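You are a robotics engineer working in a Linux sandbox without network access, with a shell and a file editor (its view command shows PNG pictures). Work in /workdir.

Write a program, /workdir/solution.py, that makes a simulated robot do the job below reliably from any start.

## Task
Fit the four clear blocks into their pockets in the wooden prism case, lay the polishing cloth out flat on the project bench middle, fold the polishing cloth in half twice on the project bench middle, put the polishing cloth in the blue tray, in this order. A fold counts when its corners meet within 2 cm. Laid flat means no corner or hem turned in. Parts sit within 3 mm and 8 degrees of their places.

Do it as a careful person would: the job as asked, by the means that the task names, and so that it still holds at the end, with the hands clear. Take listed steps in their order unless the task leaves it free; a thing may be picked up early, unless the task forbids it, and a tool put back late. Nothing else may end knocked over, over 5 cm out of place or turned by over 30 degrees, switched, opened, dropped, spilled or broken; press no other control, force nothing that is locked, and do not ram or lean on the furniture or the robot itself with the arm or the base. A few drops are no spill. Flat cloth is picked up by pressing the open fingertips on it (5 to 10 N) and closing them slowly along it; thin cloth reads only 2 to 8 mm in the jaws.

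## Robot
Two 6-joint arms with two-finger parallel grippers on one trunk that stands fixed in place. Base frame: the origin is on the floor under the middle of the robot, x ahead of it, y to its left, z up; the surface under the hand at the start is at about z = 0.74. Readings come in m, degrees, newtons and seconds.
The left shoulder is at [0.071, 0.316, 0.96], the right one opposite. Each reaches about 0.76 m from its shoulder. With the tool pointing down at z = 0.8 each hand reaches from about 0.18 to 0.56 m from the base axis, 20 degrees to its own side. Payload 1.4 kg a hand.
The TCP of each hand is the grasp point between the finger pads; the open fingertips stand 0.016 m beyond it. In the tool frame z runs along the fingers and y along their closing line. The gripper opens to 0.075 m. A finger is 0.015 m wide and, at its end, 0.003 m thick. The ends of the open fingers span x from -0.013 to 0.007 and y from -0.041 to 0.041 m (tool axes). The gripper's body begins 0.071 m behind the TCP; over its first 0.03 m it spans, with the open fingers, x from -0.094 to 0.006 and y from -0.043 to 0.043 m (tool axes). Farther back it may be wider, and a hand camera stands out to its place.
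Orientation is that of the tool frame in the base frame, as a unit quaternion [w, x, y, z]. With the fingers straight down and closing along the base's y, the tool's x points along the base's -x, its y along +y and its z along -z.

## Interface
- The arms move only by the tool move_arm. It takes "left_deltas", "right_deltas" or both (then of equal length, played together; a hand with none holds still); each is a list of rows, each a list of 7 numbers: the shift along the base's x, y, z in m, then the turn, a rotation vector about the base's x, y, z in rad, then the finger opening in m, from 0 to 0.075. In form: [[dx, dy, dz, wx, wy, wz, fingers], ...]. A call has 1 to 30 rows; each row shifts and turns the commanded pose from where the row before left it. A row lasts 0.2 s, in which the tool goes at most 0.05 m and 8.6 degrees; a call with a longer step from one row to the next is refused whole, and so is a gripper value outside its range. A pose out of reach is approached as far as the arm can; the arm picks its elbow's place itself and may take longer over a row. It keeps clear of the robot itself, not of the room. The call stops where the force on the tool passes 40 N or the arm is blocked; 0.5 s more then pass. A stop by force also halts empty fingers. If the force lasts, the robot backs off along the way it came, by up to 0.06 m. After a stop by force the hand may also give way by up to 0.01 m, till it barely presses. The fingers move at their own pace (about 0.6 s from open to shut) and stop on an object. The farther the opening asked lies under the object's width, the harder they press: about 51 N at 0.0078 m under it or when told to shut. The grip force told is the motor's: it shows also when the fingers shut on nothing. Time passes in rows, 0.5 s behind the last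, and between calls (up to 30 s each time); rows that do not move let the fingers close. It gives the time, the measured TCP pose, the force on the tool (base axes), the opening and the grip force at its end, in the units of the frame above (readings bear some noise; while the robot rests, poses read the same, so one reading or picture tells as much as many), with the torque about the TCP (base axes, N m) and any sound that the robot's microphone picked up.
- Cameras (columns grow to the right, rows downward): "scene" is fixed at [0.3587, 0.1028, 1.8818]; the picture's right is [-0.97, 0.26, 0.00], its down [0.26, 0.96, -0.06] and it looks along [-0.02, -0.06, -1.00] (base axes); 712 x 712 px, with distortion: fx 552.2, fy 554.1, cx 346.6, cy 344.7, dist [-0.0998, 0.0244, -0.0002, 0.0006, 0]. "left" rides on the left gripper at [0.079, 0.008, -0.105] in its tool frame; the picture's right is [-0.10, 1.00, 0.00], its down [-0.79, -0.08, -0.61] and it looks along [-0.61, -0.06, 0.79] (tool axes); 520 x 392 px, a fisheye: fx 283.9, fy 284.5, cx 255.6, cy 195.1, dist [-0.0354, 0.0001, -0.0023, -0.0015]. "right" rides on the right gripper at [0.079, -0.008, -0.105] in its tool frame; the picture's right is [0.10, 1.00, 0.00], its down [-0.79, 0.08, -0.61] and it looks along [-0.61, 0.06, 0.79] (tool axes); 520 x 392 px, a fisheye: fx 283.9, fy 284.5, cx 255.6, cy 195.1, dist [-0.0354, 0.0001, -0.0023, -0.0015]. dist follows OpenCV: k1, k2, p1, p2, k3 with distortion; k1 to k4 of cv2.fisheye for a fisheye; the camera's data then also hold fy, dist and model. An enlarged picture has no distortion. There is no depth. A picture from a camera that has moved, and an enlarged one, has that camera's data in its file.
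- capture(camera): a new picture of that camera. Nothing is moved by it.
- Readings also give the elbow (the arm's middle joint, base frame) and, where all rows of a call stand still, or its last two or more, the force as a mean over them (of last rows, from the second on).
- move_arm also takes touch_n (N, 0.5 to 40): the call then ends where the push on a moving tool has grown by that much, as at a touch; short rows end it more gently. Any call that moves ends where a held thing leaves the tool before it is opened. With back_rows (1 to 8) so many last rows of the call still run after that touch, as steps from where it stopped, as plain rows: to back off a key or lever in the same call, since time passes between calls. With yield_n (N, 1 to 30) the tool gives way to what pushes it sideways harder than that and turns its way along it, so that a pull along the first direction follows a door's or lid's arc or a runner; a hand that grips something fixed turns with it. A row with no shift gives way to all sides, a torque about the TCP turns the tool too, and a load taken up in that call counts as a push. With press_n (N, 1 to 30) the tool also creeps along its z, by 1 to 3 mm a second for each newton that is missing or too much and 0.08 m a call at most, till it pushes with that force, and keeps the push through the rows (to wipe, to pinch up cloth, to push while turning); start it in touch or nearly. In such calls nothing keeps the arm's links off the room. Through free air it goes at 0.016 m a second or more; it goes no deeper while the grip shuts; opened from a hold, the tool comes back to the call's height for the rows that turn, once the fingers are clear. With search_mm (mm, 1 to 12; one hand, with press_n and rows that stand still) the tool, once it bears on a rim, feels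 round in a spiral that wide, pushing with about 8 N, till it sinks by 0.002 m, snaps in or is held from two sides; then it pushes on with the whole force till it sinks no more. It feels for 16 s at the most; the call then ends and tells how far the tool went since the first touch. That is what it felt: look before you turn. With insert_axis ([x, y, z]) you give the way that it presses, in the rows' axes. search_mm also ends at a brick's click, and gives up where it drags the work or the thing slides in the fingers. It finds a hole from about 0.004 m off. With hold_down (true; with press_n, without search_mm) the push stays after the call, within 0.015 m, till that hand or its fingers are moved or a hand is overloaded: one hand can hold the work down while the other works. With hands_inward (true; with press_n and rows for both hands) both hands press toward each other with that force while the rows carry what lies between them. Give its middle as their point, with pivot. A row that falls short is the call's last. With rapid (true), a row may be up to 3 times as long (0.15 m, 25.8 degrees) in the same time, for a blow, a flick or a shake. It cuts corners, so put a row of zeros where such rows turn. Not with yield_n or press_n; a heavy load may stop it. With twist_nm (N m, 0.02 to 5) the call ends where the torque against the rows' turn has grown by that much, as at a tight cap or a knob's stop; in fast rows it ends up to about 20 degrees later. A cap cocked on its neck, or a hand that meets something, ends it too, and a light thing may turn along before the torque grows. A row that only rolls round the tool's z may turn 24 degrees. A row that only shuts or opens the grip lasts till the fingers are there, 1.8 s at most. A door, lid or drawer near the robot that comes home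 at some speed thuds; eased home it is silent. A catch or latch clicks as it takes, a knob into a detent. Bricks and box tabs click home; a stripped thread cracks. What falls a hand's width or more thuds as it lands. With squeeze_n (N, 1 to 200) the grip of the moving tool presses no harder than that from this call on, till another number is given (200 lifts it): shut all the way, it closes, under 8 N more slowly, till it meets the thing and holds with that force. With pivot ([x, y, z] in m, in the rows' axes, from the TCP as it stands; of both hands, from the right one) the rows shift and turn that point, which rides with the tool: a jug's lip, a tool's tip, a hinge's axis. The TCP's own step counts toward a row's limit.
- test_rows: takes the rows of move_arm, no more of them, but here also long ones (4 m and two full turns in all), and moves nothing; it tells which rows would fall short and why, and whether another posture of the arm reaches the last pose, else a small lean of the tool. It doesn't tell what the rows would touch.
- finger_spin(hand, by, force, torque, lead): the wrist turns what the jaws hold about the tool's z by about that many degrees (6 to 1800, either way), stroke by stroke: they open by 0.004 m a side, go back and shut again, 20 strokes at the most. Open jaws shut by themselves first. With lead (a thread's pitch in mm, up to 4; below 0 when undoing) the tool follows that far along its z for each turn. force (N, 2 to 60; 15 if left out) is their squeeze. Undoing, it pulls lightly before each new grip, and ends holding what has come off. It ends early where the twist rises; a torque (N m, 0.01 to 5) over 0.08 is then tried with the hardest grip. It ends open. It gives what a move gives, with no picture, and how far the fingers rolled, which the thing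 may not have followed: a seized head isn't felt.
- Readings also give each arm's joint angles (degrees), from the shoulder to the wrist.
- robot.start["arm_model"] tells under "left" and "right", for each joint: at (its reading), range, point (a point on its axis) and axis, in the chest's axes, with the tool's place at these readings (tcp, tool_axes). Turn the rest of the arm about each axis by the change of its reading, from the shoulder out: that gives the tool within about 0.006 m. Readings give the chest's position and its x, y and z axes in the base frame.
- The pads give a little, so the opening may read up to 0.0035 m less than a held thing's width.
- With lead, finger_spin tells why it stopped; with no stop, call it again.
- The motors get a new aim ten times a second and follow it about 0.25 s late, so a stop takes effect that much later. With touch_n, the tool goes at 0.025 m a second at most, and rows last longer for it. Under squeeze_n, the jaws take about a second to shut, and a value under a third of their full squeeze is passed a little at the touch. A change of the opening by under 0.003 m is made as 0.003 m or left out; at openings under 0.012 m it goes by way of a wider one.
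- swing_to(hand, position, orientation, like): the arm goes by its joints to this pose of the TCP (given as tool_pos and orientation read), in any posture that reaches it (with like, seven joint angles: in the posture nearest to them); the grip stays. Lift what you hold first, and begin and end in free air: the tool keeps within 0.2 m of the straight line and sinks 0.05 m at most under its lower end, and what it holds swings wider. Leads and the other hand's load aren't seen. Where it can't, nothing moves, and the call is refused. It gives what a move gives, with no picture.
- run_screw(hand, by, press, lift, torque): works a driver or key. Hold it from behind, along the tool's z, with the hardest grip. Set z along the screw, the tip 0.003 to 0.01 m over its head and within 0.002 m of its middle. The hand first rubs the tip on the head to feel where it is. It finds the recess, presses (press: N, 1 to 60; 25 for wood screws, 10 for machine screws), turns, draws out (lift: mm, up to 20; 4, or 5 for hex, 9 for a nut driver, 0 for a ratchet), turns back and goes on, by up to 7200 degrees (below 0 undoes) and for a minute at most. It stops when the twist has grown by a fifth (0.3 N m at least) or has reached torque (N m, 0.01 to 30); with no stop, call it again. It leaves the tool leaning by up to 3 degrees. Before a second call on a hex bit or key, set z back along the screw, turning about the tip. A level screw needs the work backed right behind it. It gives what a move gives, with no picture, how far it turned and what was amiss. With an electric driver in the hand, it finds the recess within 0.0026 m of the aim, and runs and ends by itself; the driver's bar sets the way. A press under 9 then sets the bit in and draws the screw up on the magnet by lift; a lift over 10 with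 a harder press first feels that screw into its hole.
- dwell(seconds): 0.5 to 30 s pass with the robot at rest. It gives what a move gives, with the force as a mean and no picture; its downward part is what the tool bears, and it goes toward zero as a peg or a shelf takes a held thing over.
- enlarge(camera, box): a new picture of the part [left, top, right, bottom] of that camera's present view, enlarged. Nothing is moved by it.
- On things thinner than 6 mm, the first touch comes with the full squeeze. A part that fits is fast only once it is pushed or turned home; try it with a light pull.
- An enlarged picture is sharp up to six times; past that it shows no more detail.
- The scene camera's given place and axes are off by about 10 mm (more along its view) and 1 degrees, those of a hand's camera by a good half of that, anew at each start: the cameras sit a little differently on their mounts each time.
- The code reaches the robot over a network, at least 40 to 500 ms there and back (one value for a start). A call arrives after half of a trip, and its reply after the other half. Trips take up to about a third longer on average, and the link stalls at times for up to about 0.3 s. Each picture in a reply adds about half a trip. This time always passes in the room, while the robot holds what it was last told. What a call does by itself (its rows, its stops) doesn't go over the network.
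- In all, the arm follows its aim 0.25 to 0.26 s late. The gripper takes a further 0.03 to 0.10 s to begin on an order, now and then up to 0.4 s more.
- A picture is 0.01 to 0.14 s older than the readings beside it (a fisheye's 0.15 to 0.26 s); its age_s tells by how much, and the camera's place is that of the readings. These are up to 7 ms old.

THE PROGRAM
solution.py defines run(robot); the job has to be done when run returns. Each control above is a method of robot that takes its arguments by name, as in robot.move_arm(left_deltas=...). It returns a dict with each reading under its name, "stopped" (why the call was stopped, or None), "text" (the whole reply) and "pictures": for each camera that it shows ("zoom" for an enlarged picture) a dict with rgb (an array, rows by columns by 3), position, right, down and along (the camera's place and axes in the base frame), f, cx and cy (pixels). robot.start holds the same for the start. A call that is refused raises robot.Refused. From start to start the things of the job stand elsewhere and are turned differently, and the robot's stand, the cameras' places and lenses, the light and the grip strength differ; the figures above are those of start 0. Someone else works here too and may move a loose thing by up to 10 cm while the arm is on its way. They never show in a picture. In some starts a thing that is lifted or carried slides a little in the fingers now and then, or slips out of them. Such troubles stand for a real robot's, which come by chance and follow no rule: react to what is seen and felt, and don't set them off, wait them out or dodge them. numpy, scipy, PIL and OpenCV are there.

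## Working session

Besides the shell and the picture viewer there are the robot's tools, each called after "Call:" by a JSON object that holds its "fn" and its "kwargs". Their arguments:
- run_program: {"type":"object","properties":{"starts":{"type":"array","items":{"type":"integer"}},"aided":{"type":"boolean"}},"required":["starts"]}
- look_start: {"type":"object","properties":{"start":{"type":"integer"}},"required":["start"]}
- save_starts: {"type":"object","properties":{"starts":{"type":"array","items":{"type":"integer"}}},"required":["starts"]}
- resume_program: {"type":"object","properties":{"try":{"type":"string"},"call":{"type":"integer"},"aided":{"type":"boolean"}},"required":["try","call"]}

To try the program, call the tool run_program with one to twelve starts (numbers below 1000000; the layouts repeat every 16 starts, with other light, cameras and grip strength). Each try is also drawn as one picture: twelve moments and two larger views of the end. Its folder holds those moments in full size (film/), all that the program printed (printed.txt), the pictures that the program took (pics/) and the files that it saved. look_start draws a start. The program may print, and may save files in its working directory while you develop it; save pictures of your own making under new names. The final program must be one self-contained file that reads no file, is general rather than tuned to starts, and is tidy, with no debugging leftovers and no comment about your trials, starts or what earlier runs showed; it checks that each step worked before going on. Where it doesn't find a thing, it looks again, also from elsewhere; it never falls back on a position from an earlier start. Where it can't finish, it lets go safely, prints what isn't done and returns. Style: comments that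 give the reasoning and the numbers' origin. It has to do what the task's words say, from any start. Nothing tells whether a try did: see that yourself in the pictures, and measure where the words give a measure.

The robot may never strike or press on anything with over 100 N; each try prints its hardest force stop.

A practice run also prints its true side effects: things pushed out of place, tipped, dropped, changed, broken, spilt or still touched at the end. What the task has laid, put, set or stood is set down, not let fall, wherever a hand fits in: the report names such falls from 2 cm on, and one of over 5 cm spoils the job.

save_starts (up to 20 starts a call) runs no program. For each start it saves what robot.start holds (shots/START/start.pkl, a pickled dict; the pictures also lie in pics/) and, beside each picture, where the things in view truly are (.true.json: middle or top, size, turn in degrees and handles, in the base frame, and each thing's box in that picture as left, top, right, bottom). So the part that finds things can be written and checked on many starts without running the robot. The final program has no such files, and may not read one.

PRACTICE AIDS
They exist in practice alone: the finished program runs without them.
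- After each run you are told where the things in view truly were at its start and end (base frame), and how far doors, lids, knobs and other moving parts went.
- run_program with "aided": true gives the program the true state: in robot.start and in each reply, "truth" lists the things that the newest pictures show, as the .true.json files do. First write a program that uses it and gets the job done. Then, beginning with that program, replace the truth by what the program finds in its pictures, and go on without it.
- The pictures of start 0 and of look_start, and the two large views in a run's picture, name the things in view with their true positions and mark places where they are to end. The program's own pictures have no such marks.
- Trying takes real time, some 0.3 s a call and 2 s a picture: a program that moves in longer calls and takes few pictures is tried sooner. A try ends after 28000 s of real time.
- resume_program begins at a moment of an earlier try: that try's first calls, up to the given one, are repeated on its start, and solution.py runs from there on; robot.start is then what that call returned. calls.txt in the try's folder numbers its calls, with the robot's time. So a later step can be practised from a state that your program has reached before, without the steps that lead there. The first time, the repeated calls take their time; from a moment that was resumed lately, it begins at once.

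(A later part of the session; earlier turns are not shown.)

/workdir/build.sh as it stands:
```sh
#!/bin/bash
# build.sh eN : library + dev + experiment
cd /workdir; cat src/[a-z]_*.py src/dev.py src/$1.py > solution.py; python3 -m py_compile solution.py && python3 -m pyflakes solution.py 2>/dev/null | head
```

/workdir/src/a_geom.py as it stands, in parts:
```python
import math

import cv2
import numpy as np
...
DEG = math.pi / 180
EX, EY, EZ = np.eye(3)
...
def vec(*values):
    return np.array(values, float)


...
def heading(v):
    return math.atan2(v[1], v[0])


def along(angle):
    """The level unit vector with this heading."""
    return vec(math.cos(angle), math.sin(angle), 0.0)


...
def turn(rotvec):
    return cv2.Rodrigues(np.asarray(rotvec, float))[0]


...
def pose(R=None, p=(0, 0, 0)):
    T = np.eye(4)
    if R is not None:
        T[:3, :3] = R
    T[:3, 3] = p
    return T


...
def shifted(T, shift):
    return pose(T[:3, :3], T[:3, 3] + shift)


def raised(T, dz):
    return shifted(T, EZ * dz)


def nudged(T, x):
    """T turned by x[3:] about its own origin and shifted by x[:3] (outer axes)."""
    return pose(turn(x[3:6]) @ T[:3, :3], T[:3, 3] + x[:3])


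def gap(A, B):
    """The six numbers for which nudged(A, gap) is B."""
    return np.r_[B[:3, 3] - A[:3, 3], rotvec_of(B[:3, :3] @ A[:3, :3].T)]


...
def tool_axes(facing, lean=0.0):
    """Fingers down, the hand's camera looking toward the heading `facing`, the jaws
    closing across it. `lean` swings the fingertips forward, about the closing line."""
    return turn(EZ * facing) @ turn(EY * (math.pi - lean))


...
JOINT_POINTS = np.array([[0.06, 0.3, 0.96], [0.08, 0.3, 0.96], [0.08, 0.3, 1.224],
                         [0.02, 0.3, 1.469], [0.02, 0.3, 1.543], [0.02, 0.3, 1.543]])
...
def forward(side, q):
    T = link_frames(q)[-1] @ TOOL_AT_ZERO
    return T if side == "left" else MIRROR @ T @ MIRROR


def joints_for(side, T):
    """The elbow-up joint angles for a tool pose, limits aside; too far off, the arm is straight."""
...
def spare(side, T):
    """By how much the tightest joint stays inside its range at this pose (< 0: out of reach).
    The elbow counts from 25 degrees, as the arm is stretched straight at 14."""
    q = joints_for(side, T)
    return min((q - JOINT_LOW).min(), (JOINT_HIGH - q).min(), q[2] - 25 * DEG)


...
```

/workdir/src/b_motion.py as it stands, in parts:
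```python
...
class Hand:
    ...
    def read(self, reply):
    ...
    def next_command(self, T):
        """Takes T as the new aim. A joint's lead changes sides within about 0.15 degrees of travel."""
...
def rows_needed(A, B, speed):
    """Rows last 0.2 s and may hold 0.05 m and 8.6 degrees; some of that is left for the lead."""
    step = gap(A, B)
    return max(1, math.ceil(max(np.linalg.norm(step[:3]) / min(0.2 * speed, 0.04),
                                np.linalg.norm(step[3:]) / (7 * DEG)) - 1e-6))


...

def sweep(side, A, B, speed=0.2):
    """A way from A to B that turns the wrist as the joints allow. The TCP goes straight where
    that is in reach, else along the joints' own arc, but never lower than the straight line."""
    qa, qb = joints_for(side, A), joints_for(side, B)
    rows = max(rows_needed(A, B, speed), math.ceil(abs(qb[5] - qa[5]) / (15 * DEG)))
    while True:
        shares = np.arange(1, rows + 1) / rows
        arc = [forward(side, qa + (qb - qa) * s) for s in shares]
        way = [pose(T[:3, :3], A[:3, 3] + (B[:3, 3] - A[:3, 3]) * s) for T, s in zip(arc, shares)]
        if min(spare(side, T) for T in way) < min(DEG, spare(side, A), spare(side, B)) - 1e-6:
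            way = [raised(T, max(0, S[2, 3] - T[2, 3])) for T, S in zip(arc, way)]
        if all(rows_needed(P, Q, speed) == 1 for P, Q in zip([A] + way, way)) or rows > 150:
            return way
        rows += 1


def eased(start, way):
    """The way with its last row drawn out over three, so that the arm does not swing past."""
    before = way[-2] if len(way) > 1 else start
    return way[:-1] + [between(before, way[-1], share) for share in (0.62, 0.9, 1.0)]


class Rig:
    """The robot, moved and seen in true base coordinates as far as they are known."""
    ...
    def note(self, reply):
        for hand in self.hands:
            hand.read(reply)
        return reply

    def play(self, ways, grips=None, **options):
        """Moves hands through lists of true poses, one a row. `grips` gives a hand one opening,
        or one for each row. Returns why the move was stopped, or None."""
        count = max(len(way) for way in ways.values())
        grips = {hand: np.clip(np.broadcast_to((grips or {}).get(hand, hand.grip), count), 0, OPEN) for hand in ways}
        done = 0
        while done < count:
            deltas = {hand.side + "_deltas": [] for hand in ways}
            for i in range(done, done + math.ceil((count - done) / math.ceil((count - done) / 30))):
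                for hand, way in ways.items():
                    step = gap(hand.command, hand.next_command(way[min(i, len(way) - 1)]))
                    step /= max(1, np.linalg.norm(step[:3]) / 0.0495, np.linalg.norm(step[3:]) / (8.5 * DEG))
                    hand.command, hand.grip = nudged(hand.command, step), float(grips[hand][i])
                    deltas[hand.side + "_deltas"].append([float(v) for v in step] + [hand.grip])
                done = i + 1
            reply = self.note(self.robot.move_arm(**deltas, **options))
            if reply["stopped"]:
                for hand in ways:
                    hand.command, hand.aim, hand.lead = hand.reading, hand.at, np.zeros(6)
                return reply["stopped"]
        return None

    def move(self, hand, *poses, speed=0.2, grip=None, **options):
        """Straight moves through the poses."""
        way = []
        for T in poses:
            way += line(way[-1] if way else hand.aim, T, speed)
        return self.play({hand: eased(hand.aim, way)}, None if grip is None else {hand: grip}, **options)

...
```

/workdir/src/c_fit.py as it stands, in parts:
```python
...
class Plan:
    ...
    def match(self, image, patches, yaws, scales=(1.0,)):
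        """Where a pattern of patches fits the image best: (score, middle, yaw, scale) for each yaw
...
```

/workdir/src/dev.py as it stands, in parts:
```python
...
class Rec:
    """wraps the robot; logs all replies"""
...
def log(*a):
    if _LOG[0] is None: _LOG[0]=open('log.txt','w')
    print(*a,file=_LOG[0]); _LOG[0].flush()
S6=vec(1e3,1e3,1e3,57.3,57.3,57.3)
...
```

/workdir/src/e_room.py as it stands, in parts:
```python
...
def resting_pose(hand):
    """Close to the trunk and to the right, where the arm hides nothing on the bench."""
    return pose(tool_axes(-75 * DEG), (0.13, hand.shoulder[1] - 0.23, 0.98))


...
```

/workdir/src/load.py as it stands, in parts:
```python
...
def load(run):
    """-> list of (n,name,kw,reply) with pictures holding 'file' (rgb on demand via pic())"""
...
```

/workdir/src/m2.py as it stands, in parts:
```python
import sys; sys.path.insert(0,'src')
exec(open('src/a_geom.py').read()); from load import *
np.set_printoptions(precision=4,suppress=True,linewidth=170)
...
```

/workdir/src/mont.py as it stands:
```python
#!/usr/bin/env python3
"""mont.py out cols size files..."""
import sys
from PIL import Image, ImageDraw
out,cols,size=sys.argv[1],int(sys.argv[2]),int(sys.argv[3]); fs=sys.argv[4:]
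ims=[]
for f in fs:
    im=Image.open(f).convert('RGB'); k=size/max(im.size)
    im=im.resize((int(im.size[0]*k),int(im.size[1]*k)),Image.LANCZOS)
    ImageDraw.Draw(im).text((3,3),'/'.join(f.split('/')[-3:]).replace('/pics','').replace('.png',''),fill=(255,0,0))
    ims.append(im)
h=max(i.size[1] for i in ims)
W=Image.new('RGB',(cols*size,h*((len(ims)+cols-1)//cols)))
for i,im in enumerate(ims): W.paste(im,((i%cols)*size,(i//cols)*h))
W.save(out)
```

Call:
{"fn": "run_program", "kwargs": {"starts": [0,1,3,5,7,9,10,12], "aided": true}}

```text
start 0: the program ran to its end; ended at 83 s after 57 calls; force stops 0; side effects: none; picture: runs/006_start0/film.png
truly, at the start (base frame, m): wooden prism case middle [0.608, 0.378, 0.75], turned 172.0 degrees; triangular prism middle [0.346, 0.395, 0.765], turned -70.0 degrees; half-round block middle [0.266, 0.523, 0.754], turned -86.0 degrees; oblong block middle [0.436, 0.367, 0.765], turned -126.0 degrees; round block middle [0.458, 0.475, 0.759], turned -96.0 degrees; polishing cloth middle [0.446, 0.063, 0.764], its own corners [[0.435, 0.18, 0.741], [0.477, 0.101, 0.741], [0.435, -0.082, 0.741], [0.411, 0.116, 0.776]], 17% lying open; cloth tray top [0.451, -0.242, 0.744], turned -96.0 degrees; prism board middle [0.369, 0.438, 0.746], turned -90.0 degrees; blue tray middle [0.451, -0.242, 0.752], turned -96.0 degrees
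truly, at the end (base frame, m): wooden prism case middle [0.608, 0.378, 0.75], turned 172.0 degrees; triangular prism middle [0.346, 0.395, 0.765], turned -70.0 degrees; half-round block middle [0.266, 0.523, 0.754], turned -86.0 degrees; oblong block middle [0.436, 0.367, 0.765], turned -126.0 degrees; round block middle [0.458, 0.475, 0.759], turned -96.0 degrees; polishing cloth middle [0.446, 0.063, 0.764], its own corners [[0.435, 0.18, 0.741], [0.477, 0.101, 0.741], [0.435, -0.082, 0.741], [0.411, 0.116, 0.776]], 17% lying open; project bench middle top [0.49, 0.108, 0.74], turned -90.0 degrees; cloth tray top [0.451, -0.242, 0.744], turned -96.0 degrees; prism board middle [0.369, 0.438, 0.746], turned -90.0 degrees; blue tray middle [0.451, -0.242, 0.752], turned -96.0 degrees

start 1: the program ran to its end; ended at 124 s after 56 calls; force stops 0; side effects: none; picture: runs/006_start1/film.png
truly, at the start (base frame, m): wooden prism case middle [0.455, 0.56, 0.75], turned -88.0 degrees; triangular prism middle [0.246, 0.497, 0.765], turned -73.0 degrees; half-round block middle [0.185, 0.591, 0.759], turned 32.0 degrees; oblong block middle [0.307, 0.492, 0.765], turned -101.0 degrees; round block middle [0.308, 0.582, 0.765], turned -93.0 degrees; polishing cloth middle [0.346, 0.164, 0.765], its own corners [[0.335, 0.28, 0.741], [0.378, 0.201, 0.741], [0.335, 0.019, 0.741], [0.312, 0.217, 0.777]], 17% lying open; project bench middle top [0.39, 0.208, 0.74], turned -90.0 degrees; cloth tray top [0.323, -0.115, 0.744], turned -101.0 degrees; blue tray middle [0.323, -0.115, 0.752], turned -101.0 degrees; prism board middle [0.271, 0.538, 0.746], turned -93.0 degrees
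truly, at the end (base frame, m): wooden prism case middle [0.455, 0.56, 0.75], turned -88.0 degrees; triangular prism middle [0.246, 0.497, 0.765], turned -73.0 degrees; half-round block middle [0.185, 0.591, 0.759], turned 32.0 degrees; oblong block middle [0.307, 0.492, 0.765], turned -101.0 degrees; round block middle [0.308, 0.582, 0.765], turned -93.0 degrees; polishing cloth middle [0.346, 0.164, 0.765], its own corners [[0.335, 0.28, 0.741], [0.378, 0.201, 0.741], [0.335, 0.019, 0.741], [0.312, 0.217, 0.777]], 17% lying open; project bench middle top [0.39, 0.208, 0.74], turned -90.0 degrees; cloth tray top [0.323, -0.115, 0.744], turned -101.0 degrees; blue tray middle [0.323, -0.115, 0.752], turned -101.0 degrees

start 3: the program ran to its end; ended at 116 s after 56 calls; force stops 0; side effects: none; picture: runs/006_start3/film.png
truly, at the start (base frame, m): wooden prism case middle [0.478, 0.462, 0.75], turned -102.0 degrees; triangular prism middle [0.244, 0.5, 0.765], turned -72.0 degrees; half-round block middle [0.33, 0.569, 0.765], turned -129.0 degrees; oblong block middle [0.162, 0.577, 0.754], turned -91.0 degrees; round block middle [0.332, 0.5, 0.765], turned -171.0 degrees; polishing cloth middle [0.346, 0.163, 0.764], its own corners [[0.335, 0.28, 0.741], [0.377, 0.201, 0.741], [0.335, 0.018, 0.741], [0.311, 0.216, 0.776]], 17% lying open; project bench middle top [0.39, 0.208, 0.74], turned -90.0 degrees; cloth tray top [0.33, -0.138, 0.744], turned -86.0 degrees; blue tray middle [0.33, -0.138, 0.752], turned -86.0 degrees; prism board middle [0.268, 0.542, 0.746], turned -92.0 degrees
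truly, at the end (base frame, m): wooden prism case middle [0.478, 0.462, 0.75], turned -102.0 degrees; triangular prism middle [0.244, 0.5, 0.765], turned -72.0 degrees; half-round block middle [0.33, 0.569, 0.765], turned -129.0 degrees; oblong block middle [0.162, 0.577, 0.754], turned -91.0 degrees; round block middle [0.332, 0.5, 0.765], turned -171.0 degrees; polishing cloth middle [0.346, 0.163, 0.764], its own corners [[0.335, 0.28, 0.741], [0.377, 0.201, 0.741], [0.335, 0.018, 0.741], [0.311, 0.216, 0.776]], 17% lying open; project bench middle top [0.39, 0.208, 0.74], turned -90.0 degrees; cloth tray top [0.33, -0.138, 0.744], turned -86.0 degrees; blue tray middle [0.33, -0.138, 0.752], turned -86.0 degrees

start 5: the program ran to its end; ended at 117 s after 57 calls; force stops 0; side effects: none; picture: runs/006_start5/film.png
truly, at the start (base frame, m): wooden prism case middle [0.569, 0.393, 0.75], turned -80.0 degrees; triangular prism middle [0.347, 0.398, 0.765], turned -70.0 degrees; half-round block middle [0.286, 0.491, 0.761], turned 172.0 degrees; oblong block middle [0.436, 0.389, 0.765], turned -114.0 degrees; round block middle [0.377, 0.498, 0.765], turned 6.0 degrees; polishing cloth middle [0.446, 0.064, 0.765], its own corners [[0.435, 0.18, 0.741], [0.478, 0.1, 0.741], [0.422, -0.05, 0.749], [0.41, 0.113, 0.775]], 16% lying open; project bench middle top [0.49, 0.108, 0.74], turned -90.0 degrees; cloth tray top [0.425, -0.159, 0.744], turned -96.0 degrees; prism board middle [0.37, 0.44, 0.746], turned -90.0 degrees; blue tray middle [0.425, -0.159, 0.752], turned -96.0 degrees
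truly, at the end (base frame, m): wooden prism case middle [0.569, 0.393, 0.75], turned -80.0 degrees; triangular prism middle [0.347, 0.398, 0.765], turned -70.0 degrees; half-round block middle [0.286, 0.491, 0.761], turned 172.0 degrees; oblong block middle [0.436, 0.389, 0.765], turned -114.0 degrees; round block middle [0.377, 0.498, 0.765], turned 6.0 degrees; polishing cloth middle [0.446, 0.064, 0.765], its own corners [[0.435, 0.18, 0.741], [0.478, 0.1, 0.741], [0.422, -0.05, 0.749], [0.41, 0.113, 0.775]], 16% lying open; project bench middle top [0.49, 0.108, 0.74], turned -90.0 degrees; cloth tray top [0.425, -0.159, 0.744], turned -96.0 degrees; blue tray middle [0.425, -0.159, 0.752], turned -96.0 degrees

start 7: the program ran to its end; ended at 129 s after 57 calls; force stops 0; side effects: none; picture: runs/006_start7/film.png
truly, at the start (base frame, m): wooden prism case middle [0.571, 0.495, 0.75], turned 68.0 degrees; triangular prism middle [0.361, 0.336, 0.762], turned 66.0 degrees; half-round block middle [0.35, 0.434, 0.765], turned -88.0 degrees; oblong block middle [0.438, 0.352, 0.765], turned 93.0 degrees; round block middle [0.424, 0.466, 0.765], turned 161.0 degrees; polishing cloth middle [0.445, 0.066, 0.766], its own corners [[0.434, 0.179, 0.744], [0.477, 0.101, 0.741], [0.42, -0.048, 0.766], [0.412, 0.118, 0.773]], 15% lying open; project bench middle top [0.49, 0.108, 0.74], turned -90.0 degrees; cloth tray top [0.425, -0.175, 0.744], turned -83.0 degrees; prism board middle [0.369, 0.438, 0.746], turned -90.0 degrees; blue tray middle [0.425, -0.175, 0.752], turned -83.0 degrees
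truly, at the end (base frame, m): wooden prism case middle [0.571, 0.495, 0.75], turned 68.0 degrees; triangular prism middle [0.361, 0.336, 0.762], turned 66.0 degrees; half-round block middle [0.35, 0.434, 0.765], turned -88.0 degrees; oblong block middle [0.438, 0.352, 0.765], turned 93.0 degrees; round block middle [0.424, 0.466, 0.765], turned 161.0 degrees; polishing cloth middle [0.445, 0.066, 0.766], its own corners [[0.434, 0.179, 0.744], [0.477, 0.101, 0.741], [0.42, -0.048, 0.766], [0.412, 0.118, 0.773]], 15% lying open; project bench middle top [0.49, 0.108, 0.74], turned -90.0 degrees; cloth tray top [0.425, -0.175, 0.744], turned -83.0 degrees

start 9: the program ran to its end; ended at 109 s after 58 calls; force stops 0; side effects: none; picture: runs/006_start9/film.png
truly, at the start (base frame, m): wooden prism case middle [0.45, 0.683, 0.75], turned -87.0 degrees; triangular prism middle [0.246, 0.545, 0.765], turned -70.0 degrees; half-round block middle [0.211, 0.679, 0.765], turned -20.0 degrees; oblong block middle [0.307, 0.543, 0.765], turned -98.0 degrees; round block middle [0.287, 0.654, 0.765], turned 90.0 degrees; polishing cloth middle [0.346, 0.213, 0.764], its own corners [[0.335, 0.33, 0.741], [0.377, 0.251, 0.741], [0.335, 0.068, 0.741], [0.311, 0.266, 0.776]], 17% lying open; project bench middle top [0.39, 0.258, 0.74], turned -90.0 degrees; cloth tray top [0.309, -0.127, 0.744], turned -91.0 degrees; prism board middle [0.269, 0.588, 0.746], turned -90.0 degrees; blue tray middle [0.309, -0.127, 0.752], turned -91.0 degrees
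truly, at the end (base frame, m): wooden prism case middle [0.45, 0.683, 0.75], turned -87.0 degrees; triangular prism middle [0.246, 0.545, 0.765], turned -70.0 degrees; half-round block middle [0.211, 0.679, 0.765], turned -20.0 degrees; oblong block middle [0.307, 0.543, 0.765], turned -98.0 degrees; round block middle [0.287, 0.654, 0.765], turned 90.0 degrees; polishing cloth middle [0.346, 0.213, 0.764], its own corners [[0.335, 0.33, 0.741], [0.377, 0.251, 0.741], [0.335, 0.068, 0.741], [0.311, 0.266, 0.776]], 17% lying open; project bench middle top [0.39, 0.258, 0.74], turned -90.0 degrees; cloth tray top [0.309, -0.127, 0.744], turned -91.0 degrees; blue tray middle [0.309, -0.127, 0.752], turned -91.0 degrees

start 10: the program ran to its end; ended at 106 s after 58 calls; force stops 0; side effects: none; picture: runs/006_start10/film.png
truly, at the start (base frame, m): wooden prism case middle [0.568, 0.445, 0.75], turned -100.0 degrees; triangular prism middle [0.346, 0.395, 0.765], turned -70.0 degrees; half-round block middle [0.263, 0.474, 0.754], turned -98.0 degrees; oblong block middle [0.439, 0.54, 0.762], turned -99.0 degrees; round block middle [0.36, 0.483, 0.765], turned 114.0 degrees; polishing cloth middle [0.446, 0.065, 0.765], its own corners [[0.435, 0.18, 0.741], [0.478, 0.101, 0.741], [0.422, -0.059, 0.752], [0.41, 0.115, 0.773]], 16% lying open; project bench middle top [0.49, 0.108, 0.74], turned -90.0 degrees; cloth tray top [0.417, -0.199, 0.744], turned -93.0 degrees; prism board middle [0.369, 0.438, 0.746], turned -90.0 degrees; blue tray middle [0.417, -0.199, 0.752], turned -93.0 degrees
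truly, at the end (base frame, m): wooden prism case middle [0.568, 0.445, 0.75], turned -100.0 degrees; triangular prism middle [0.346, 0.395, 0.765], turned -70.0 degrees; half-round block middle [0.263, 0.474, 0.754], turned -98.0 degrees; oblong block middle [0.439, 0.54, 0.762], turned -99.0 degrees; round block middle [0.36, 0.483, 0.765], turned 114.0 degrees; polishing cloth middle [0.446, 0.065, 0.765], its own corners [[0.435, 0.18, 0.741], [0.478, 0.101, 0.741], [0.422, -0.059, 0.752], [0.41, 0.115, 0.773]], 16% lying open; project bench middle top [0.49, 0.108, 0.74], turned -90.0 degrees; cloth tray top [0.417, -0.199, 0.744], turned -93.0 degrees

start 12: the program ran to its end; ended at 97 s after 57 calls; force stops 0; side effects: none; picture: runs/006_start12/film.png
truly, at the start (base frame, m): wooden prism case middle [0.515, 0.494, 0.75], turned 67.0 degrees; triangular prism middle [0.356, 0.711, 0.753], turned 7.0 degrees; half-round block middle [0.271, 0.621, 0.765], turned 178.0 degrees; oblong block middle [0.231, 0.68, 0.761], turned 2.0 degrees; round block middle [0.354, 0.633, 0.765], turned -90.0 degrees; polishing cloth middle [0.395, 0.214, 0.766], its own corners [[0.385, 0.33, 0.741], [0.428, 0.251, 0.741], [0.391, 0.075, 0.745], [0.36, 0.265, 0.772]], 16% lying open; project bench middle top [0.44, 0.258, 0.74], turned -90.0 degrees; cloth tray top [0.371, -0.008, 0.744], turned -89.0 degrees; blue tray middle [0.371, -0.008, 0.752], turned -89.0 degrees; prism board middle [0.319, 0.588, 0.746], turned -90.0 degrees
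truly, at the end (base frame, m): wooden prism case middle [0.515, 0.494, 0.75], turned 67.0 degrees; triangular prism middle [0.356, 0.711, 0.753], turned 7.0 degrees; half-round block middle [0.271, 0.621, 0.765], turned 178.0 degrees; oblong block middle [0.231, 0.68, 0.761], turned 2.0 degrees; round block middle [0.354, 0.633, 0.765], turned -90.0 degrees; polishing cloth middle [0.395, 0.214, 0.766], its own corners [[0.385, 0.33, 0.741], [0.428, 0.251, 0.741], [0.391, 0.075, 0.745], [0.36, 0.265, 0.772]], 16% lying open; project bench middle top [0.44, 0.258, 0.74], turned -90.0 degrees; cloth tray top [0.371, -0.008, 0.744], turned -89.0 degrees; blue tray middle [0.371, -0.008, 0.752], turned -89.0 degrees
```

```bash
cd /workdir; cat runs/006_start0/log.txt | cut -c1-150 | head -40; tail -n1 runs/006_start*/log.txt | grep -v '^$' | paste - -; python3 src/mont.py v/a.png 4 400 $(for s in 0 1 3 5 7 9 10 12; do ls runs/006_start$s/pics/*scene.png | sed -n 2p; done) $(for s in 0 1 3 5 7 9 10 12; do ls runs/006_start$s/pics/*zoom.png | sed -n 3p; done)
```

```text
parked [array([ 27.4976, 272.3716,   5.953 ,  -0.4886,  -0.7096,  45.211 ]), array([ 87.6729, 329.2713,  -8.3175,  -0.1911,  -0.4871,  48.6911])]
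85
6 right None [ 93.9 326.2  -9.6 -13.6 -18.5  43. ]
8 right None [ 84.9 214.4  22.7  21.8  26.4  28. ]
10 right None [ 87.  214.4  16.9   3.1 -32.   30.3]
12 right None [ 87.3 212.9  19.4   2.3 -36.4  25.1]
14 right None [ 88.9 215.6  25.8 -42.1  -8.2  12.6]
16 right None [139.8  78.7  -5.3  -0.7   8.5  -0.7]
0
18 right None [138.2  80.1 -13.6   1.1  10.2   3.2]
10
19 left None [ 25.6 284.2   2.4 -14.7  15.5  41.2]
21 left None [ 24.4 279.1   7.2  -0.7  21.9  41.2]
23 left None [ 22.5 278.5  -4.4 -16.2  13.2  40.9]
41
25 left None [-64.4   9.9  15.6  -7.2  30.1  71.1]
27 left None [-62.   13.   16.4  -9.2 -22.8  72.5]
29 left None [-62.   11.8  14.1 -18.9  23.2  71. ]
31 left None [-58.9  14.   20.4  -0.6 -26.3  72.7]
33 left None [-62.5  14.5  15.9 -29.8   6.9  70. ]
35 left None [-57.5 -10.4  -0.6 -14.6  19.5  28.7]
37 left None [-97.4 100.8 -16.7 -48.1  -1.8  36.5]
triangular prism 71
40 left None [-98.6 101.2 -19.3  27.7 -41.6  35.1]
42 left None [-93.4 104.  -13.9   1.1  35.3  47.3]
half-round block 28
44 left None [-100.1   98.9  -23.4   35.2   12.6   47.2]
46 left stopped in row 12 (left hand): the arm was blocked (forearm on something outside); the commanded pose is now the measured one [0. 0. 0. 0. 0. 
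oblong block 63
48 left None [-218.3  261.    25.7   26.9  -16.3  140.5]
50 left None [-245.2  207.3    1.1   13.6   50.7   45.1]
round block 53
52 left None [-229.1   49.1   24.1   40.2   62.   127.6]
54 left None [-269.5  101.9    6.8    7.5   51.1   32.4]
56 left None [-49.5 370.  -53.6  52.6  11.6  94. ]
157.6863660812378
==> runs/006_start0/log.txt <==	157.6863660812378
==> runs/006_start1/log.txt <==	210.010235786438
==> runs/006_start10/log.txt <==	183.37691473960876
==> runs/006_start12/log.txt <==	183.85991954803467
==> runs/006_start3/log.txt <==	202.09840512275696
==> runs/006_start5/log.txt <==	206.60150337219238
==> runs/006_start7/log.txt <==	219.20500922203064
==> runs/006_start9/log.txt <==	200.29282808303833
```

View /workdir/v/a.png

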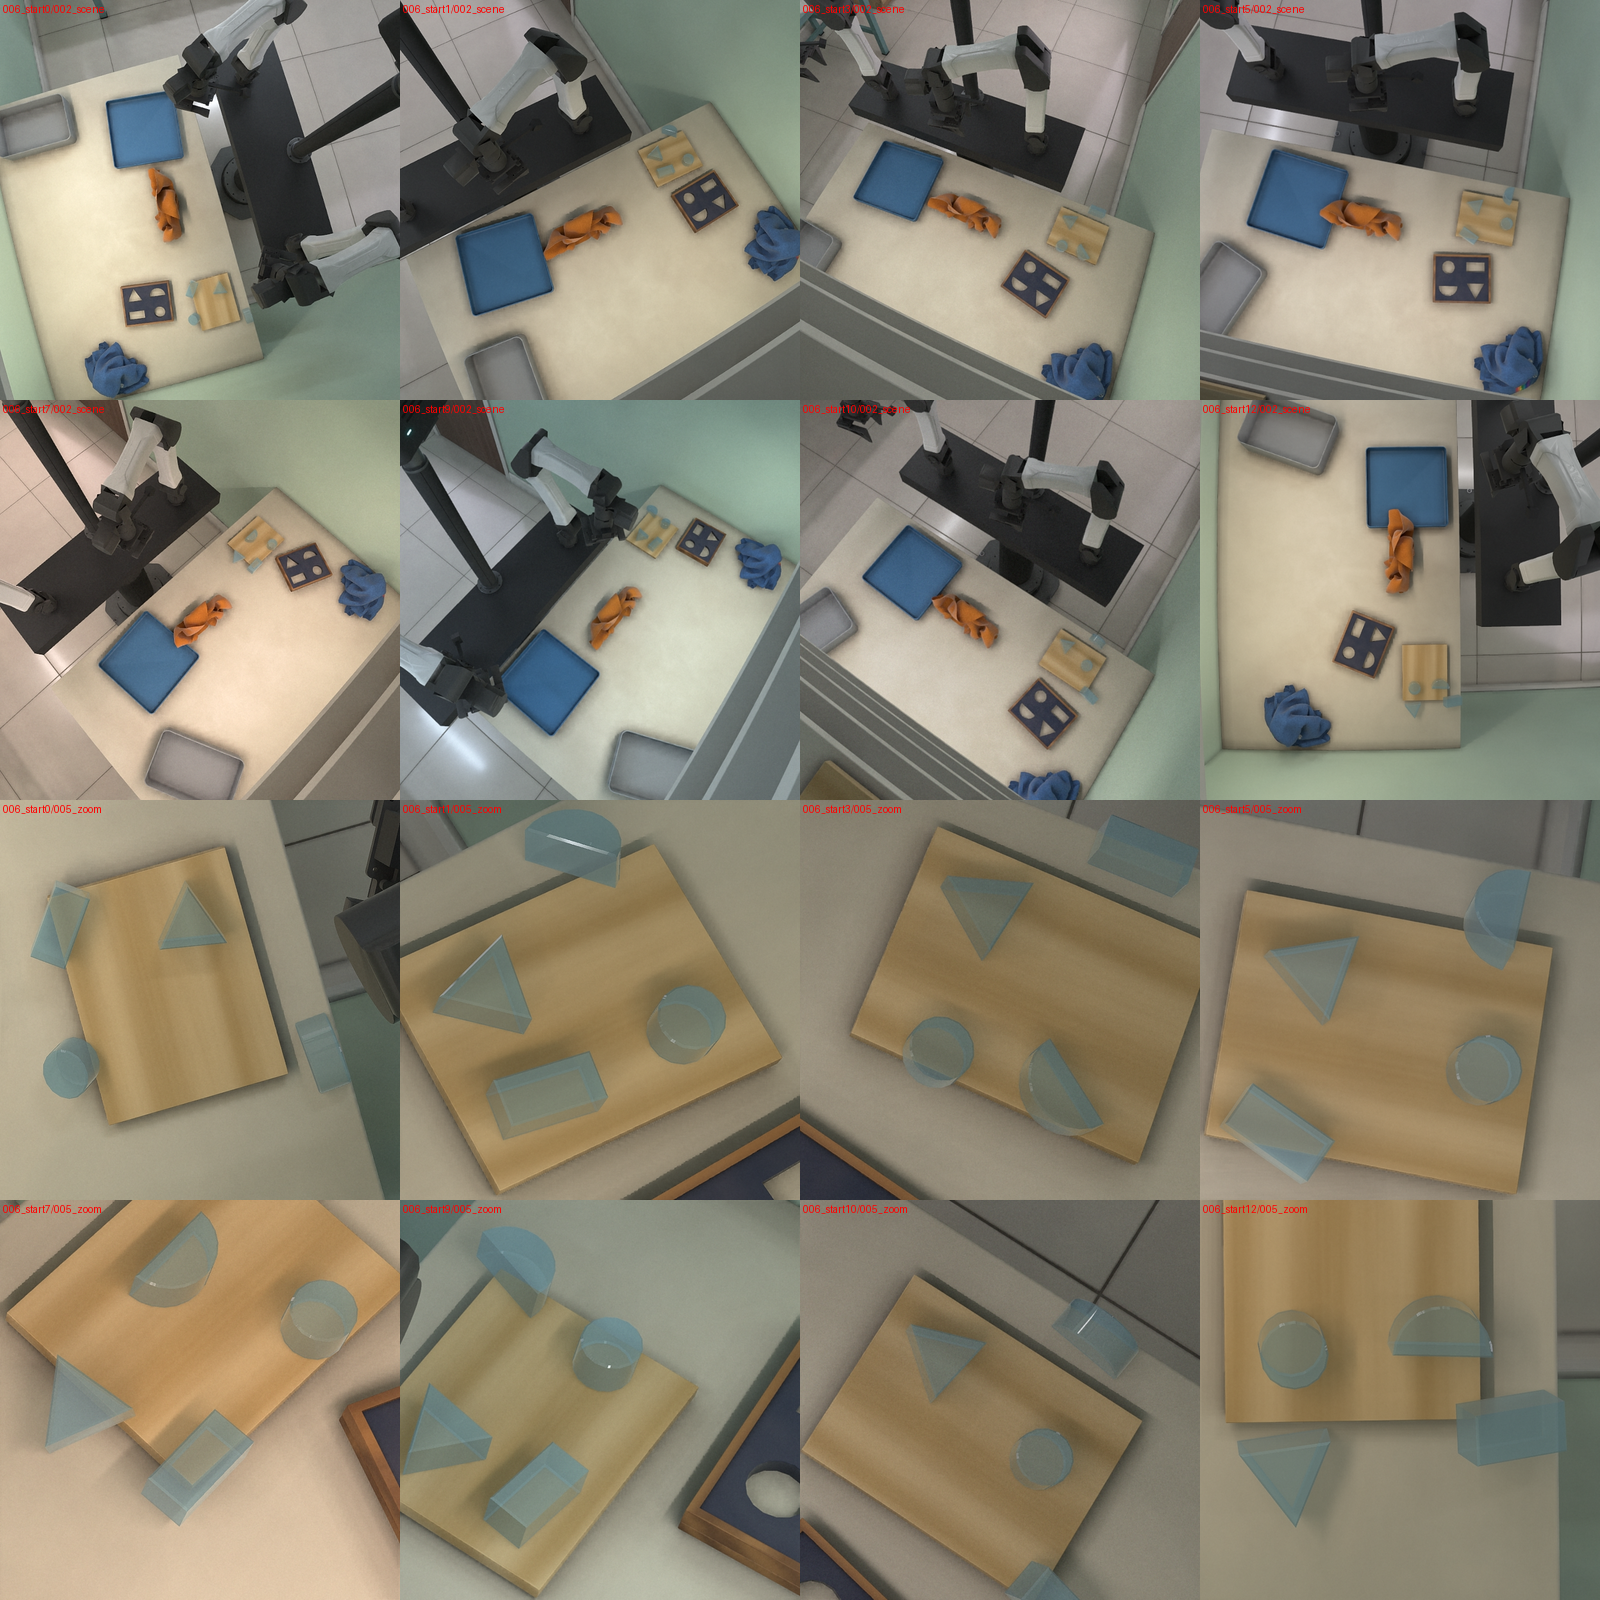

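```bash
cd /workdir; python3 - <<'EOF'
import sys; sys.path.insert(0,'src'); from load import *
import re
for s in (0,1,3,5,7,9,10,12):
    L=load(f'runs/006_start{s}'); k=0
    for n,name,kw,r in L:
        if name=='move_arm':
            t=r['text'].split('\n')
            head=[x for x in t if not re.match(r'^(t|left_|right_|chest|truth)',x)]
            if len(' '.join(head))>40 and k<2: print(s,n,len(kw.get('left_deltas',kw.get('right_deltas'))),r['stopped'],' | '.join(head)[:520]); k+=1
    print(s,'start q',L[0][3]['left_joint angles'],L[0][3]['right_joint angles'])
L=load('runs/006_start0'); print(L[1][3]['text'][:1200]); print(L[1][3].keys())
EOF
```

```text
0 1 14 None left hand out of reach, approached as far as the arm can: row 5 (row 5: the arm would meet the robot's body; short by 0.008 m and 1.0 degrees) | left joints allow a turn about the tool's z of: [0.0, -100.0] | right joints allow a turn about the tool's z of: [70.0, -180.0]
0 6 25 None right joints allow a turn about the tool's z of: [220.0, -20.0]
0 start q [-55.1, 1.3, 0.0, 101.0, 77.4, 90.7, -54.7] [47.7, 23.9, 0.0, 79.6, 76.2, 89.5, 47.2]
1 1 16 None left joints allow a turn about the tool's z of: [120.0, -120.0] | right joints allow a turn about the tool's z of: [120.0, -120.0]
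1 6 29 None right joints allow a turn about the tool's z of: [240.0, 0.0]
1 start q [-59.1, 1.2, 0.0, 100.3, 78.0, 90.6, -58.9] [49.3, 27.1, 0.0, 74.8, 77.5, 89.5, 49.0]
3 1 14 None left joints allow a turn about the tool's z of: [120.0, -130.0] | right joints allow a turn about the tool's z of: [120.0, -120.0]
3 6 28 None right joints allow a turn about the tool's z of: [250.0, 0.0]
3 start q [-8.7, 7.6, 0.0, 100.8, 71.3, 90.4, -9.3] [50.2, 28.9, 0.0, 72.2, 78.4, 89.6, 49.9]
5 1 15 None left joints allow a turn about the tool's z of: [120.0, -120.0] | right joints allow a turn about the tool's z of: [120.0, -120.0]
5 6 27 None right joints allow a turn about the tool's z of: [230.0, -10.0]
5 start q [-12.4, 2.7, 0.0, 92.1, 85.1, 90.4, -13.0] [53.0, 34.8, 0.0, 63.0, 81.9, 89.9, 52.8]
7 1 15 None left joints allow a turn about the tool's z of: [120.0, -120.0] | right joints allow a turn about the tool's z of: [120.0, -120.0]
7 6 26 None right joints allow a turn about the tool's z of: [230.0, -10.0]
7 start q [-12.2, 14.8, 0.0, 91.8, 72.8, 90.2, -12.7] [52.8, 35.2, 0.0, 57.0, 87.3, 90.3, 52.6]
9 1 15 None left hand out of reach, approached as far as the arm can: row 7 (row 7: the arm would meet the robot's body; short by 0.005 m and 1.0 degrees) | left joints allow a turn about the tool's z of: [0.0, -120.0] | right joints allow a turn about the tool's z of: [70.0, -190.0]
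9 6 16 None right joints allow a turn about the tool's z of: [160.0, -80.0]
9 start q [-62.0, 20.5, 0.0, 84.2, 74.6, 90.7, -61.8] [50.4, 29.3, 0.0, 71.6, 78.5, 89.6, 50.1]
10 1 14 None left joints allow a turn about the tool's z of: [120.0, -120.0] | right joints allow a turn about the tool's z of: [120.0, -120.0]
10 6 26 None right joints allow a turn about the tool's z of: [230.0, -10.0]
10 start q [-13.6, 7.9, 0.0, 87.7, 84.3, 90.3, -14.4] [49.8, 28.0, 0.0, 73.7, 77.9, 90.0, 49.5]
12 1 16 None left joints allow a turn about the tool's z of: [120.0, -120.0] | right joints allow a turn about the tool's z of: [120.0, -120.0]
12 6 30 None right joints allow a turn about the tool's z of: [230.0, -20.0]
12 start q [-59.5, 1.7, 0.0, 100.1, 78.0, 90.5, -59.3] [50.5, 29.6, 0.0, 71.3, 79.0, 89.6, 50.2]
t: 1.9
left_tool_pos: [0.1576, 0.3419, 0.986]
left_orientation: [0.008, 0.258, 0.966, 0.0]
left_force: [0.7, 0.7, 0.4]
left_wrist_torque: [0.03, -0.04, 0.01]
left_opening: 0.075
left_grasp_force: 0.0
left_joint angles: [-8.9, -30.9, 0.0, 125.4, 84.6, 89.6, -38.8]
left_elbow: [-0.0542, 0.2819, 1.1869]
left hand out of reach, approached as far as the arm can: row 5 (row 5: the arm would meet the robot's body; short by 0.008 m and 1.0 degrees)
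right_tool_pos: [0.218, -0.2013, 0.9718]
right_orientation: [0.005, 0.229, 0.973, 0.001]
right_force: [1.0, 0.0, 0.2]
right_wrist_torque: [0.01, -0.01, -0.03]
right_opening: 0.075
right_grasp_force: 0.0
right_joint angles: [22.0, -13.5, 0.0, 118.2, 74.7, 90.2, 48.5]
right_elbow: [0.0221, -0.316, 1.217]
left joints allow a turn about the tool's z of: [0.0, -100.0]
right joints allow a turn about the tool's z of: [70.0, -180.0]
chest position: [0.0001, -0.0001, 0.9601]
chest axes: [[1.0, 0.0, 0.0], [0.0, 1.0, 0.0], [0.0, 0.0, 1.0]]
dict_keys(['stopped', 'text', 't', 'left_tool_pos', 'left_orientation', 'left_force', 'left_wrist_torque', 'left_opening', 'left_grasp_force', 'left_joint angles', 'left_elbow', 'left hand out of reach, approached as far as the arm can', 'right_tool_pos', 'right_orientation', 'right_force', 'right_wrist_torque', 'right_opening', 'right_grasp_force', 'right_joint angles', 'right_elbow', "left joints allow a turn about the tool's z of", "right joints allow a turn about the tool's z of", 'chest position', 'chest axes', 'truth', 'pictures'])
```

```bash
cd /workdir; python3 - <<'EOF'
s=open('src/b_motion.py').read()
old=s[s.index('def sweep('):s.index('def eased(')]
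new='''def sweep(side, A, B, speed=0.2):
    """A way from A to B that turns the wrist as the joints allow. The TCP swings round the shoulder;
    where that leaves the reach it follows the joints' own arc, but never goes lower."""
    qa, qb = joints_for(side, A), joints_for(side, B)
    shoulder = JOINT_POINTS[0] * vec(1, 1 if side == "left" else -1, 0)
    a, b = (vec(np.linalg.norm(p[:2]), heading(p), p[2]) for p in (A[:3, 3] - shoulder, B[:3, 3] - shoulder))
    rows = rows_needed(A, B, speed)
    while True:
        shares = np.arange(1, rows + 1)[:, None] / rows
        arc = [forward(side, q) for q in qa + (qb - qa) * shares]
        way = [pose(T[:3, :3], shoulder + along(azimuth) * radius + EZ * z)
               for T, (radius, azimuth, z) in zip(arc, a + (b - a) * shares)]
        if min(spare(side, T) for T in way) < min(DEG, spare(side, A), spare(side, B)) - 1e-6:
            way = [raised(T, max(0, S[2, 3] - T[2, 3])) for T, S in zip(arc, way)]
        if all(rows_needed(P, Q, speed) == 1 for P, Q in zip([A] + way, way)) or rows > 150:
            return way
        rows += 1 + rows // 8


'''
s=s.replace(old,new)
old=s[s.index('            deltas = {hand.side'):s.index('    def move(self')]
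new='''            deltas, passed = {hand.side + "_deltas": [] for hand in ways}, {hand: [] for hand in ways}
            for i in range(done, done + math.ceil((count - done) / math.ceil((count - done) / 30))):
                for hand, way in ways.items():
                    step = gap(hand.command, hand.next_command(way[min(i, len(way) - 1)]))
                    step /= max(1, np.linalg.norm(step[:3]) / 0.0495, np.linalg.norm(step[3:]) / (8.5 * DEG))
                    hand.command, hand.grip = nudged(hand.command, step), float(grips[hand][i])
                    deltas[hand.side + "_deltas"].append([float(v) for v in step] + [hand.grip])
                    passed[hand].append((hand.command, hand.aim, hand.lead, hand.grip))
                done = i + 1
            reply = self.note(self.robot.move_arm(**deltas, **options))
            short = re.search(r"(left|right) hand out of reach.*?row (\\d+)", reply["text"])
            if reply["stopped"] or short:
                for hand in ways:
                    if short:       # the row that fell short was the call's last
                        hand.command, hand.aim, hand.lead, hand.grip = passed[hand][int(short[2]) - 1]
                    if not short or short[1] == hand.side:
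                        hand.command, hand.aim, hand.lead = hand.reading, hand.at, np.zeros(6)
                return reply["stopped"] or "out of reach"
        return None

'''
s=s.replace(old,new)
open('src/b_motion.py','w').write(s)
s=open('src/a_geom.py').read().replace('import math\n','import math\nimport re\n',1); open('src/a_geom.py','w').write(s)
EOF
cat > src/e5.py <<'EOF'
def run(robot):
    robot=Rec(robot); rig=Rig(robot); L,R=rig.hands; rng=np.random.default_rng(int(abs(L.reading[1,3])*1e4))
    log(rig.play({h:sweep(h.side,h.aim,resting_pose(h)) for h in rig.hands}))
    T0=pose(tool_axes(0),(0.36,0.3,0.92))
    log(rig.play({L:eased(L.aim,sweep('left',L.aim,T0))}),gap(L.aim,L.at)*S6)
    # swing_to as a way to set the command anew
    for i in range(2):
        C=shifted(L.command,vec(0,0,0.01)); x,y,z,w=Rotation.from_matrix(C[:3,:3]).as_quat()
        q=L.motors/DEG
        r=robot.swing_to(hand='left',position=C[:3,3].tolist(),orientation=[w,x,y,z]); rig.note(r); log(r['text'][:900] if i==0 else r['t'])
        log('swing',gap(C,L.reading)*S6); L.command=C; L.aim=shifted(L.aim,vec(0,0,0.01))
        for d in (vec(0.05,0,0.03),vec(-0.05,0,-0.03)):
            rig.move(L,shifted(L.aim,d)); log('after',gap(L.aim,L.at)*S6)
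    out=[]
    while len(out)<450:
        T=pose(tool_axes(rng.uniform(-3.1,3.1),rng.uniform(-0.9,1.3))@turn(EX*rng.normal(0,0.25)),(rng.uniform(0.08,0.36),rng.uniform(-0.1,0.65),rng.uniform(0.755,0.8) if rng.random()<0.6 else rng.uniform(0.8,1.15)))
        if spare('left',T)<2*DEG: continue
        way=sweep('left',L.command,T,0.2); way=way[len(way)%4-1 if len(way)%4 else 3::4] if len(way)>4 else way
        rows=[[float(v) for v in gap(a,b)]+[0.04] for a,b in zip([L.command]+way,way)]
        try: r=robot.r.test_rows(left_deltas=rows)
        except robot.Refused as e: log('refused',e); continue
        out.append((way,r['text']))
        if len(out)<6: log(len(way),r['text'])
    _pk.dump(out,open('probe.pkl','wb')); log(_tm.time()-robot.t0)
EOF
./build.sh e5
```

```text
(no output)
```

Call:
{"fn": "run_program", "kwargs": {"starts": [0,9]}}

```text
start 0: the program ran to its end; ended at 99 s after 458 calls; force stops 0; side effects: none; picture: runs/007_start0/film.png
truly, at the start (base frame, m): wooden prism case middle [0.608, 0.378, 0.75], turned 172.0 degrees; triangular prism middle [0.346, 0.395, 0.765], turned -70.0 degrees; half-round block middle [0.266, 0.523, 0.754], turned -86.0 degrees; oblong block middle [0.436, 0.367, 0.765], turned -126.0 degrees; round block middle [0.458, 0.475, 0.759], turned -96.0 degrees; polishing cloth middle [0.446, 0.063, 0.764], its own corners [[0.435, 0.18, 0.741], [0.477, 0.101, 0.741], [0.435, -0.082, 0.741], [0.411, 0.116, 0.776]], 17% lying open; cloth tray top [0.451, -0.242, 0.744], turned -96.0 degrees; prism board middle [0.369, 0.438, 0.746], turned -90.0 degrees; blue tray middle [0.451, -0.242, 0.752], turned -96.0 degrees
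truly, at the end (base frame, m): wooden prism case middle [0.608, 0.378, 0.75], turned 172.0 degrees; triangular prism middle [0.346, 0.395, 0.765], turned -70.0 degrees; half-round block middle [0.266, 0.523, 0.754], turned -86.0 degrees; round block middle [0.458, 0.475, 0.759], turned -96.0 degrees; polishing cloth middle [0.446, 0.063, 0.764], its own corners [[0.435, 0.18, 0.741], [0.477, 0.101, 0.741], [0.435, -0.082, 0.741], [0.411, 0.116, 0.776]], 17% lying open; cloth tray top [0.451, -0.242, 0.744], turned -96.0 degrees; prism board middle [0.369, 0.438, 0.746], turned -90.0 degrees

start 9: the program ran to its end; ended at 149 s after 458 calls; force stops 0; side effects: none; picture: runs/007_start9/film.png
truly, at the start (base frame, m): wooden prism case middle [0.45, 0.683, 0.75], turned -87.0 degrees; triangular prism middle [0.246, 0.545, 0.765], turned -70.0 degrees; half-round block middle [0.211, 0.679, 0.765], turned -20.0 degrees; oblong block middle [0.307, 0.543, 0.765], turned -98.0 degrees; round block middle [0.287, 0.654, 0.765], turned 90.0 degrees; polishing cloth middle [0.346, 0.213, 0.764], its own corners [[0.335, 0.33, 0.741], [0.377, 0.251, 0.741], [0.335, 0.068, 0.741], [0.311, 0.266, 0.776]], 17% lying open; project bench middle top [0.39, 0.258, 0.74], turned -90.0 degrees; cloth tray top [0.309, -0.127, 0.744], turned -91.0 degrees; prism board middle [0.269, 0.588, 0.746], turned -90.0 degrees; blue tray middle [0.309, -0.127, 0.752], turned -91.0 degrees
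truly, at the end (base frame, m): wooden prism case middle [0.45, 0.683, 0.75], turned -87.0 degrees; triangular prism middle [0.246, 0.545, 0.765], turned -70.0 degrees; half-round block middle [0.211, 0.679, 0.765], turned -20.0 degrees; oblong block middle [0.307, 0.543, 0.765], turned -98.0 degrees; round block middle [0.287, 0.654, 0.765], turned 90.0 degrees; polishing cloth middle [0.346, 0.213, 0.764], its own corners [[0.335, 0.33, 0.741], [0.377, 0.251, 0.741], [0.335, 0.068, 0.741], [0.311, 0.266, 0.776]], 17% lying open; project bench middle top [0.39, 0.258, 0.74], turned -90.0 degrees; cloth tray top [0.309, -0.127, 0.744], turned -91.0 degrees; prism board middle [0.269, 0.588, 0.746], turned -90.0 degrees
```

```bash
cd /workdir; cat runs/007_start0/log.txt | cut -c1-400; head -2 runs/007_start9/log.txt
```

```text
None
None [-2.8668 -3.0322 -2.4324 -0.185   0.2898  0.8565]
t: 9.4
left_tool_pos: [0.3624, 0.2993, 0.927]
left_orientation: [0.003, -0.009, 1.0, -0.001]
left_force: [-1.2, 0.2, -1.2]
left_wrist_torque: [0.02, -0.03, -0.03]
left_opening: 0.075
left_grasp_force: 0.0
left_joint angles: [0.0, 17.0, 0.0, 97.1, 65.7, 89.9, 0.9]
left_elbow: [0.1569, 0.2999, 1.212]
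right_tool_pos: [0.1282, -0.531, 0.9808]
right_orientation: [-0.002, 0.608, 0.794, -0.007]
right_force: [1.0, -1.2, 0.3]
right_wrist_torque: [0.01, 0.0, -0.02]
right_opening: 0.075
right_grasp_force: 0.1
right_joint angles: [-73.3, 2.5, 0.0, 101.9, 75.4, 90.8, 1.7]
right_elbow: [0.0691, -0.33, 1.224]
chest position: [0.0001, -0.0001, 0.9601]
chest axes: [[1.0, 0.0, 0.0], [0.0, 1.0, 0.0], [0.0, 0.0, 1.0]]
swing [-0.9113 -1.1504 -0.2312  0.2979 -0.3659  0.2875]
after [-1.194   0.4945 -2.0836 -0.1827  0.4036  0.4582]
after [ 0.0731  0.3973  0.1319 -0.1832  0.0551  0.4349]
13.3
swing [-1.9388  0.1736 -5.9938  0.2904  1.0697 -0.286 ]
after [-0.7065  0.4268 -2.3837 -0.2359  0.4035  0.4472]
after [ 0.2827  0.1762  0.3311 -0.2359  0.1699  0.4614]
4 every row is in reach
5 every row is in reach
3 left hand would fall short: row 3 (row 3: the arm would meet the robot's body; short by 0.057 m and 5.0 degrees; no clear posture reaches the last pose from here)
3 left hand would fall short: row 3 (row 3: the arm would meet the robot's body; short by 0.079 m and 18.0 degrees; no clear posture reaches the last pose from here)
4 every row is in reach
204.1007206439972
None
None [-0.9608 -0.9369 -1.9316 -0.1846  0.0598  0.0542]
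```

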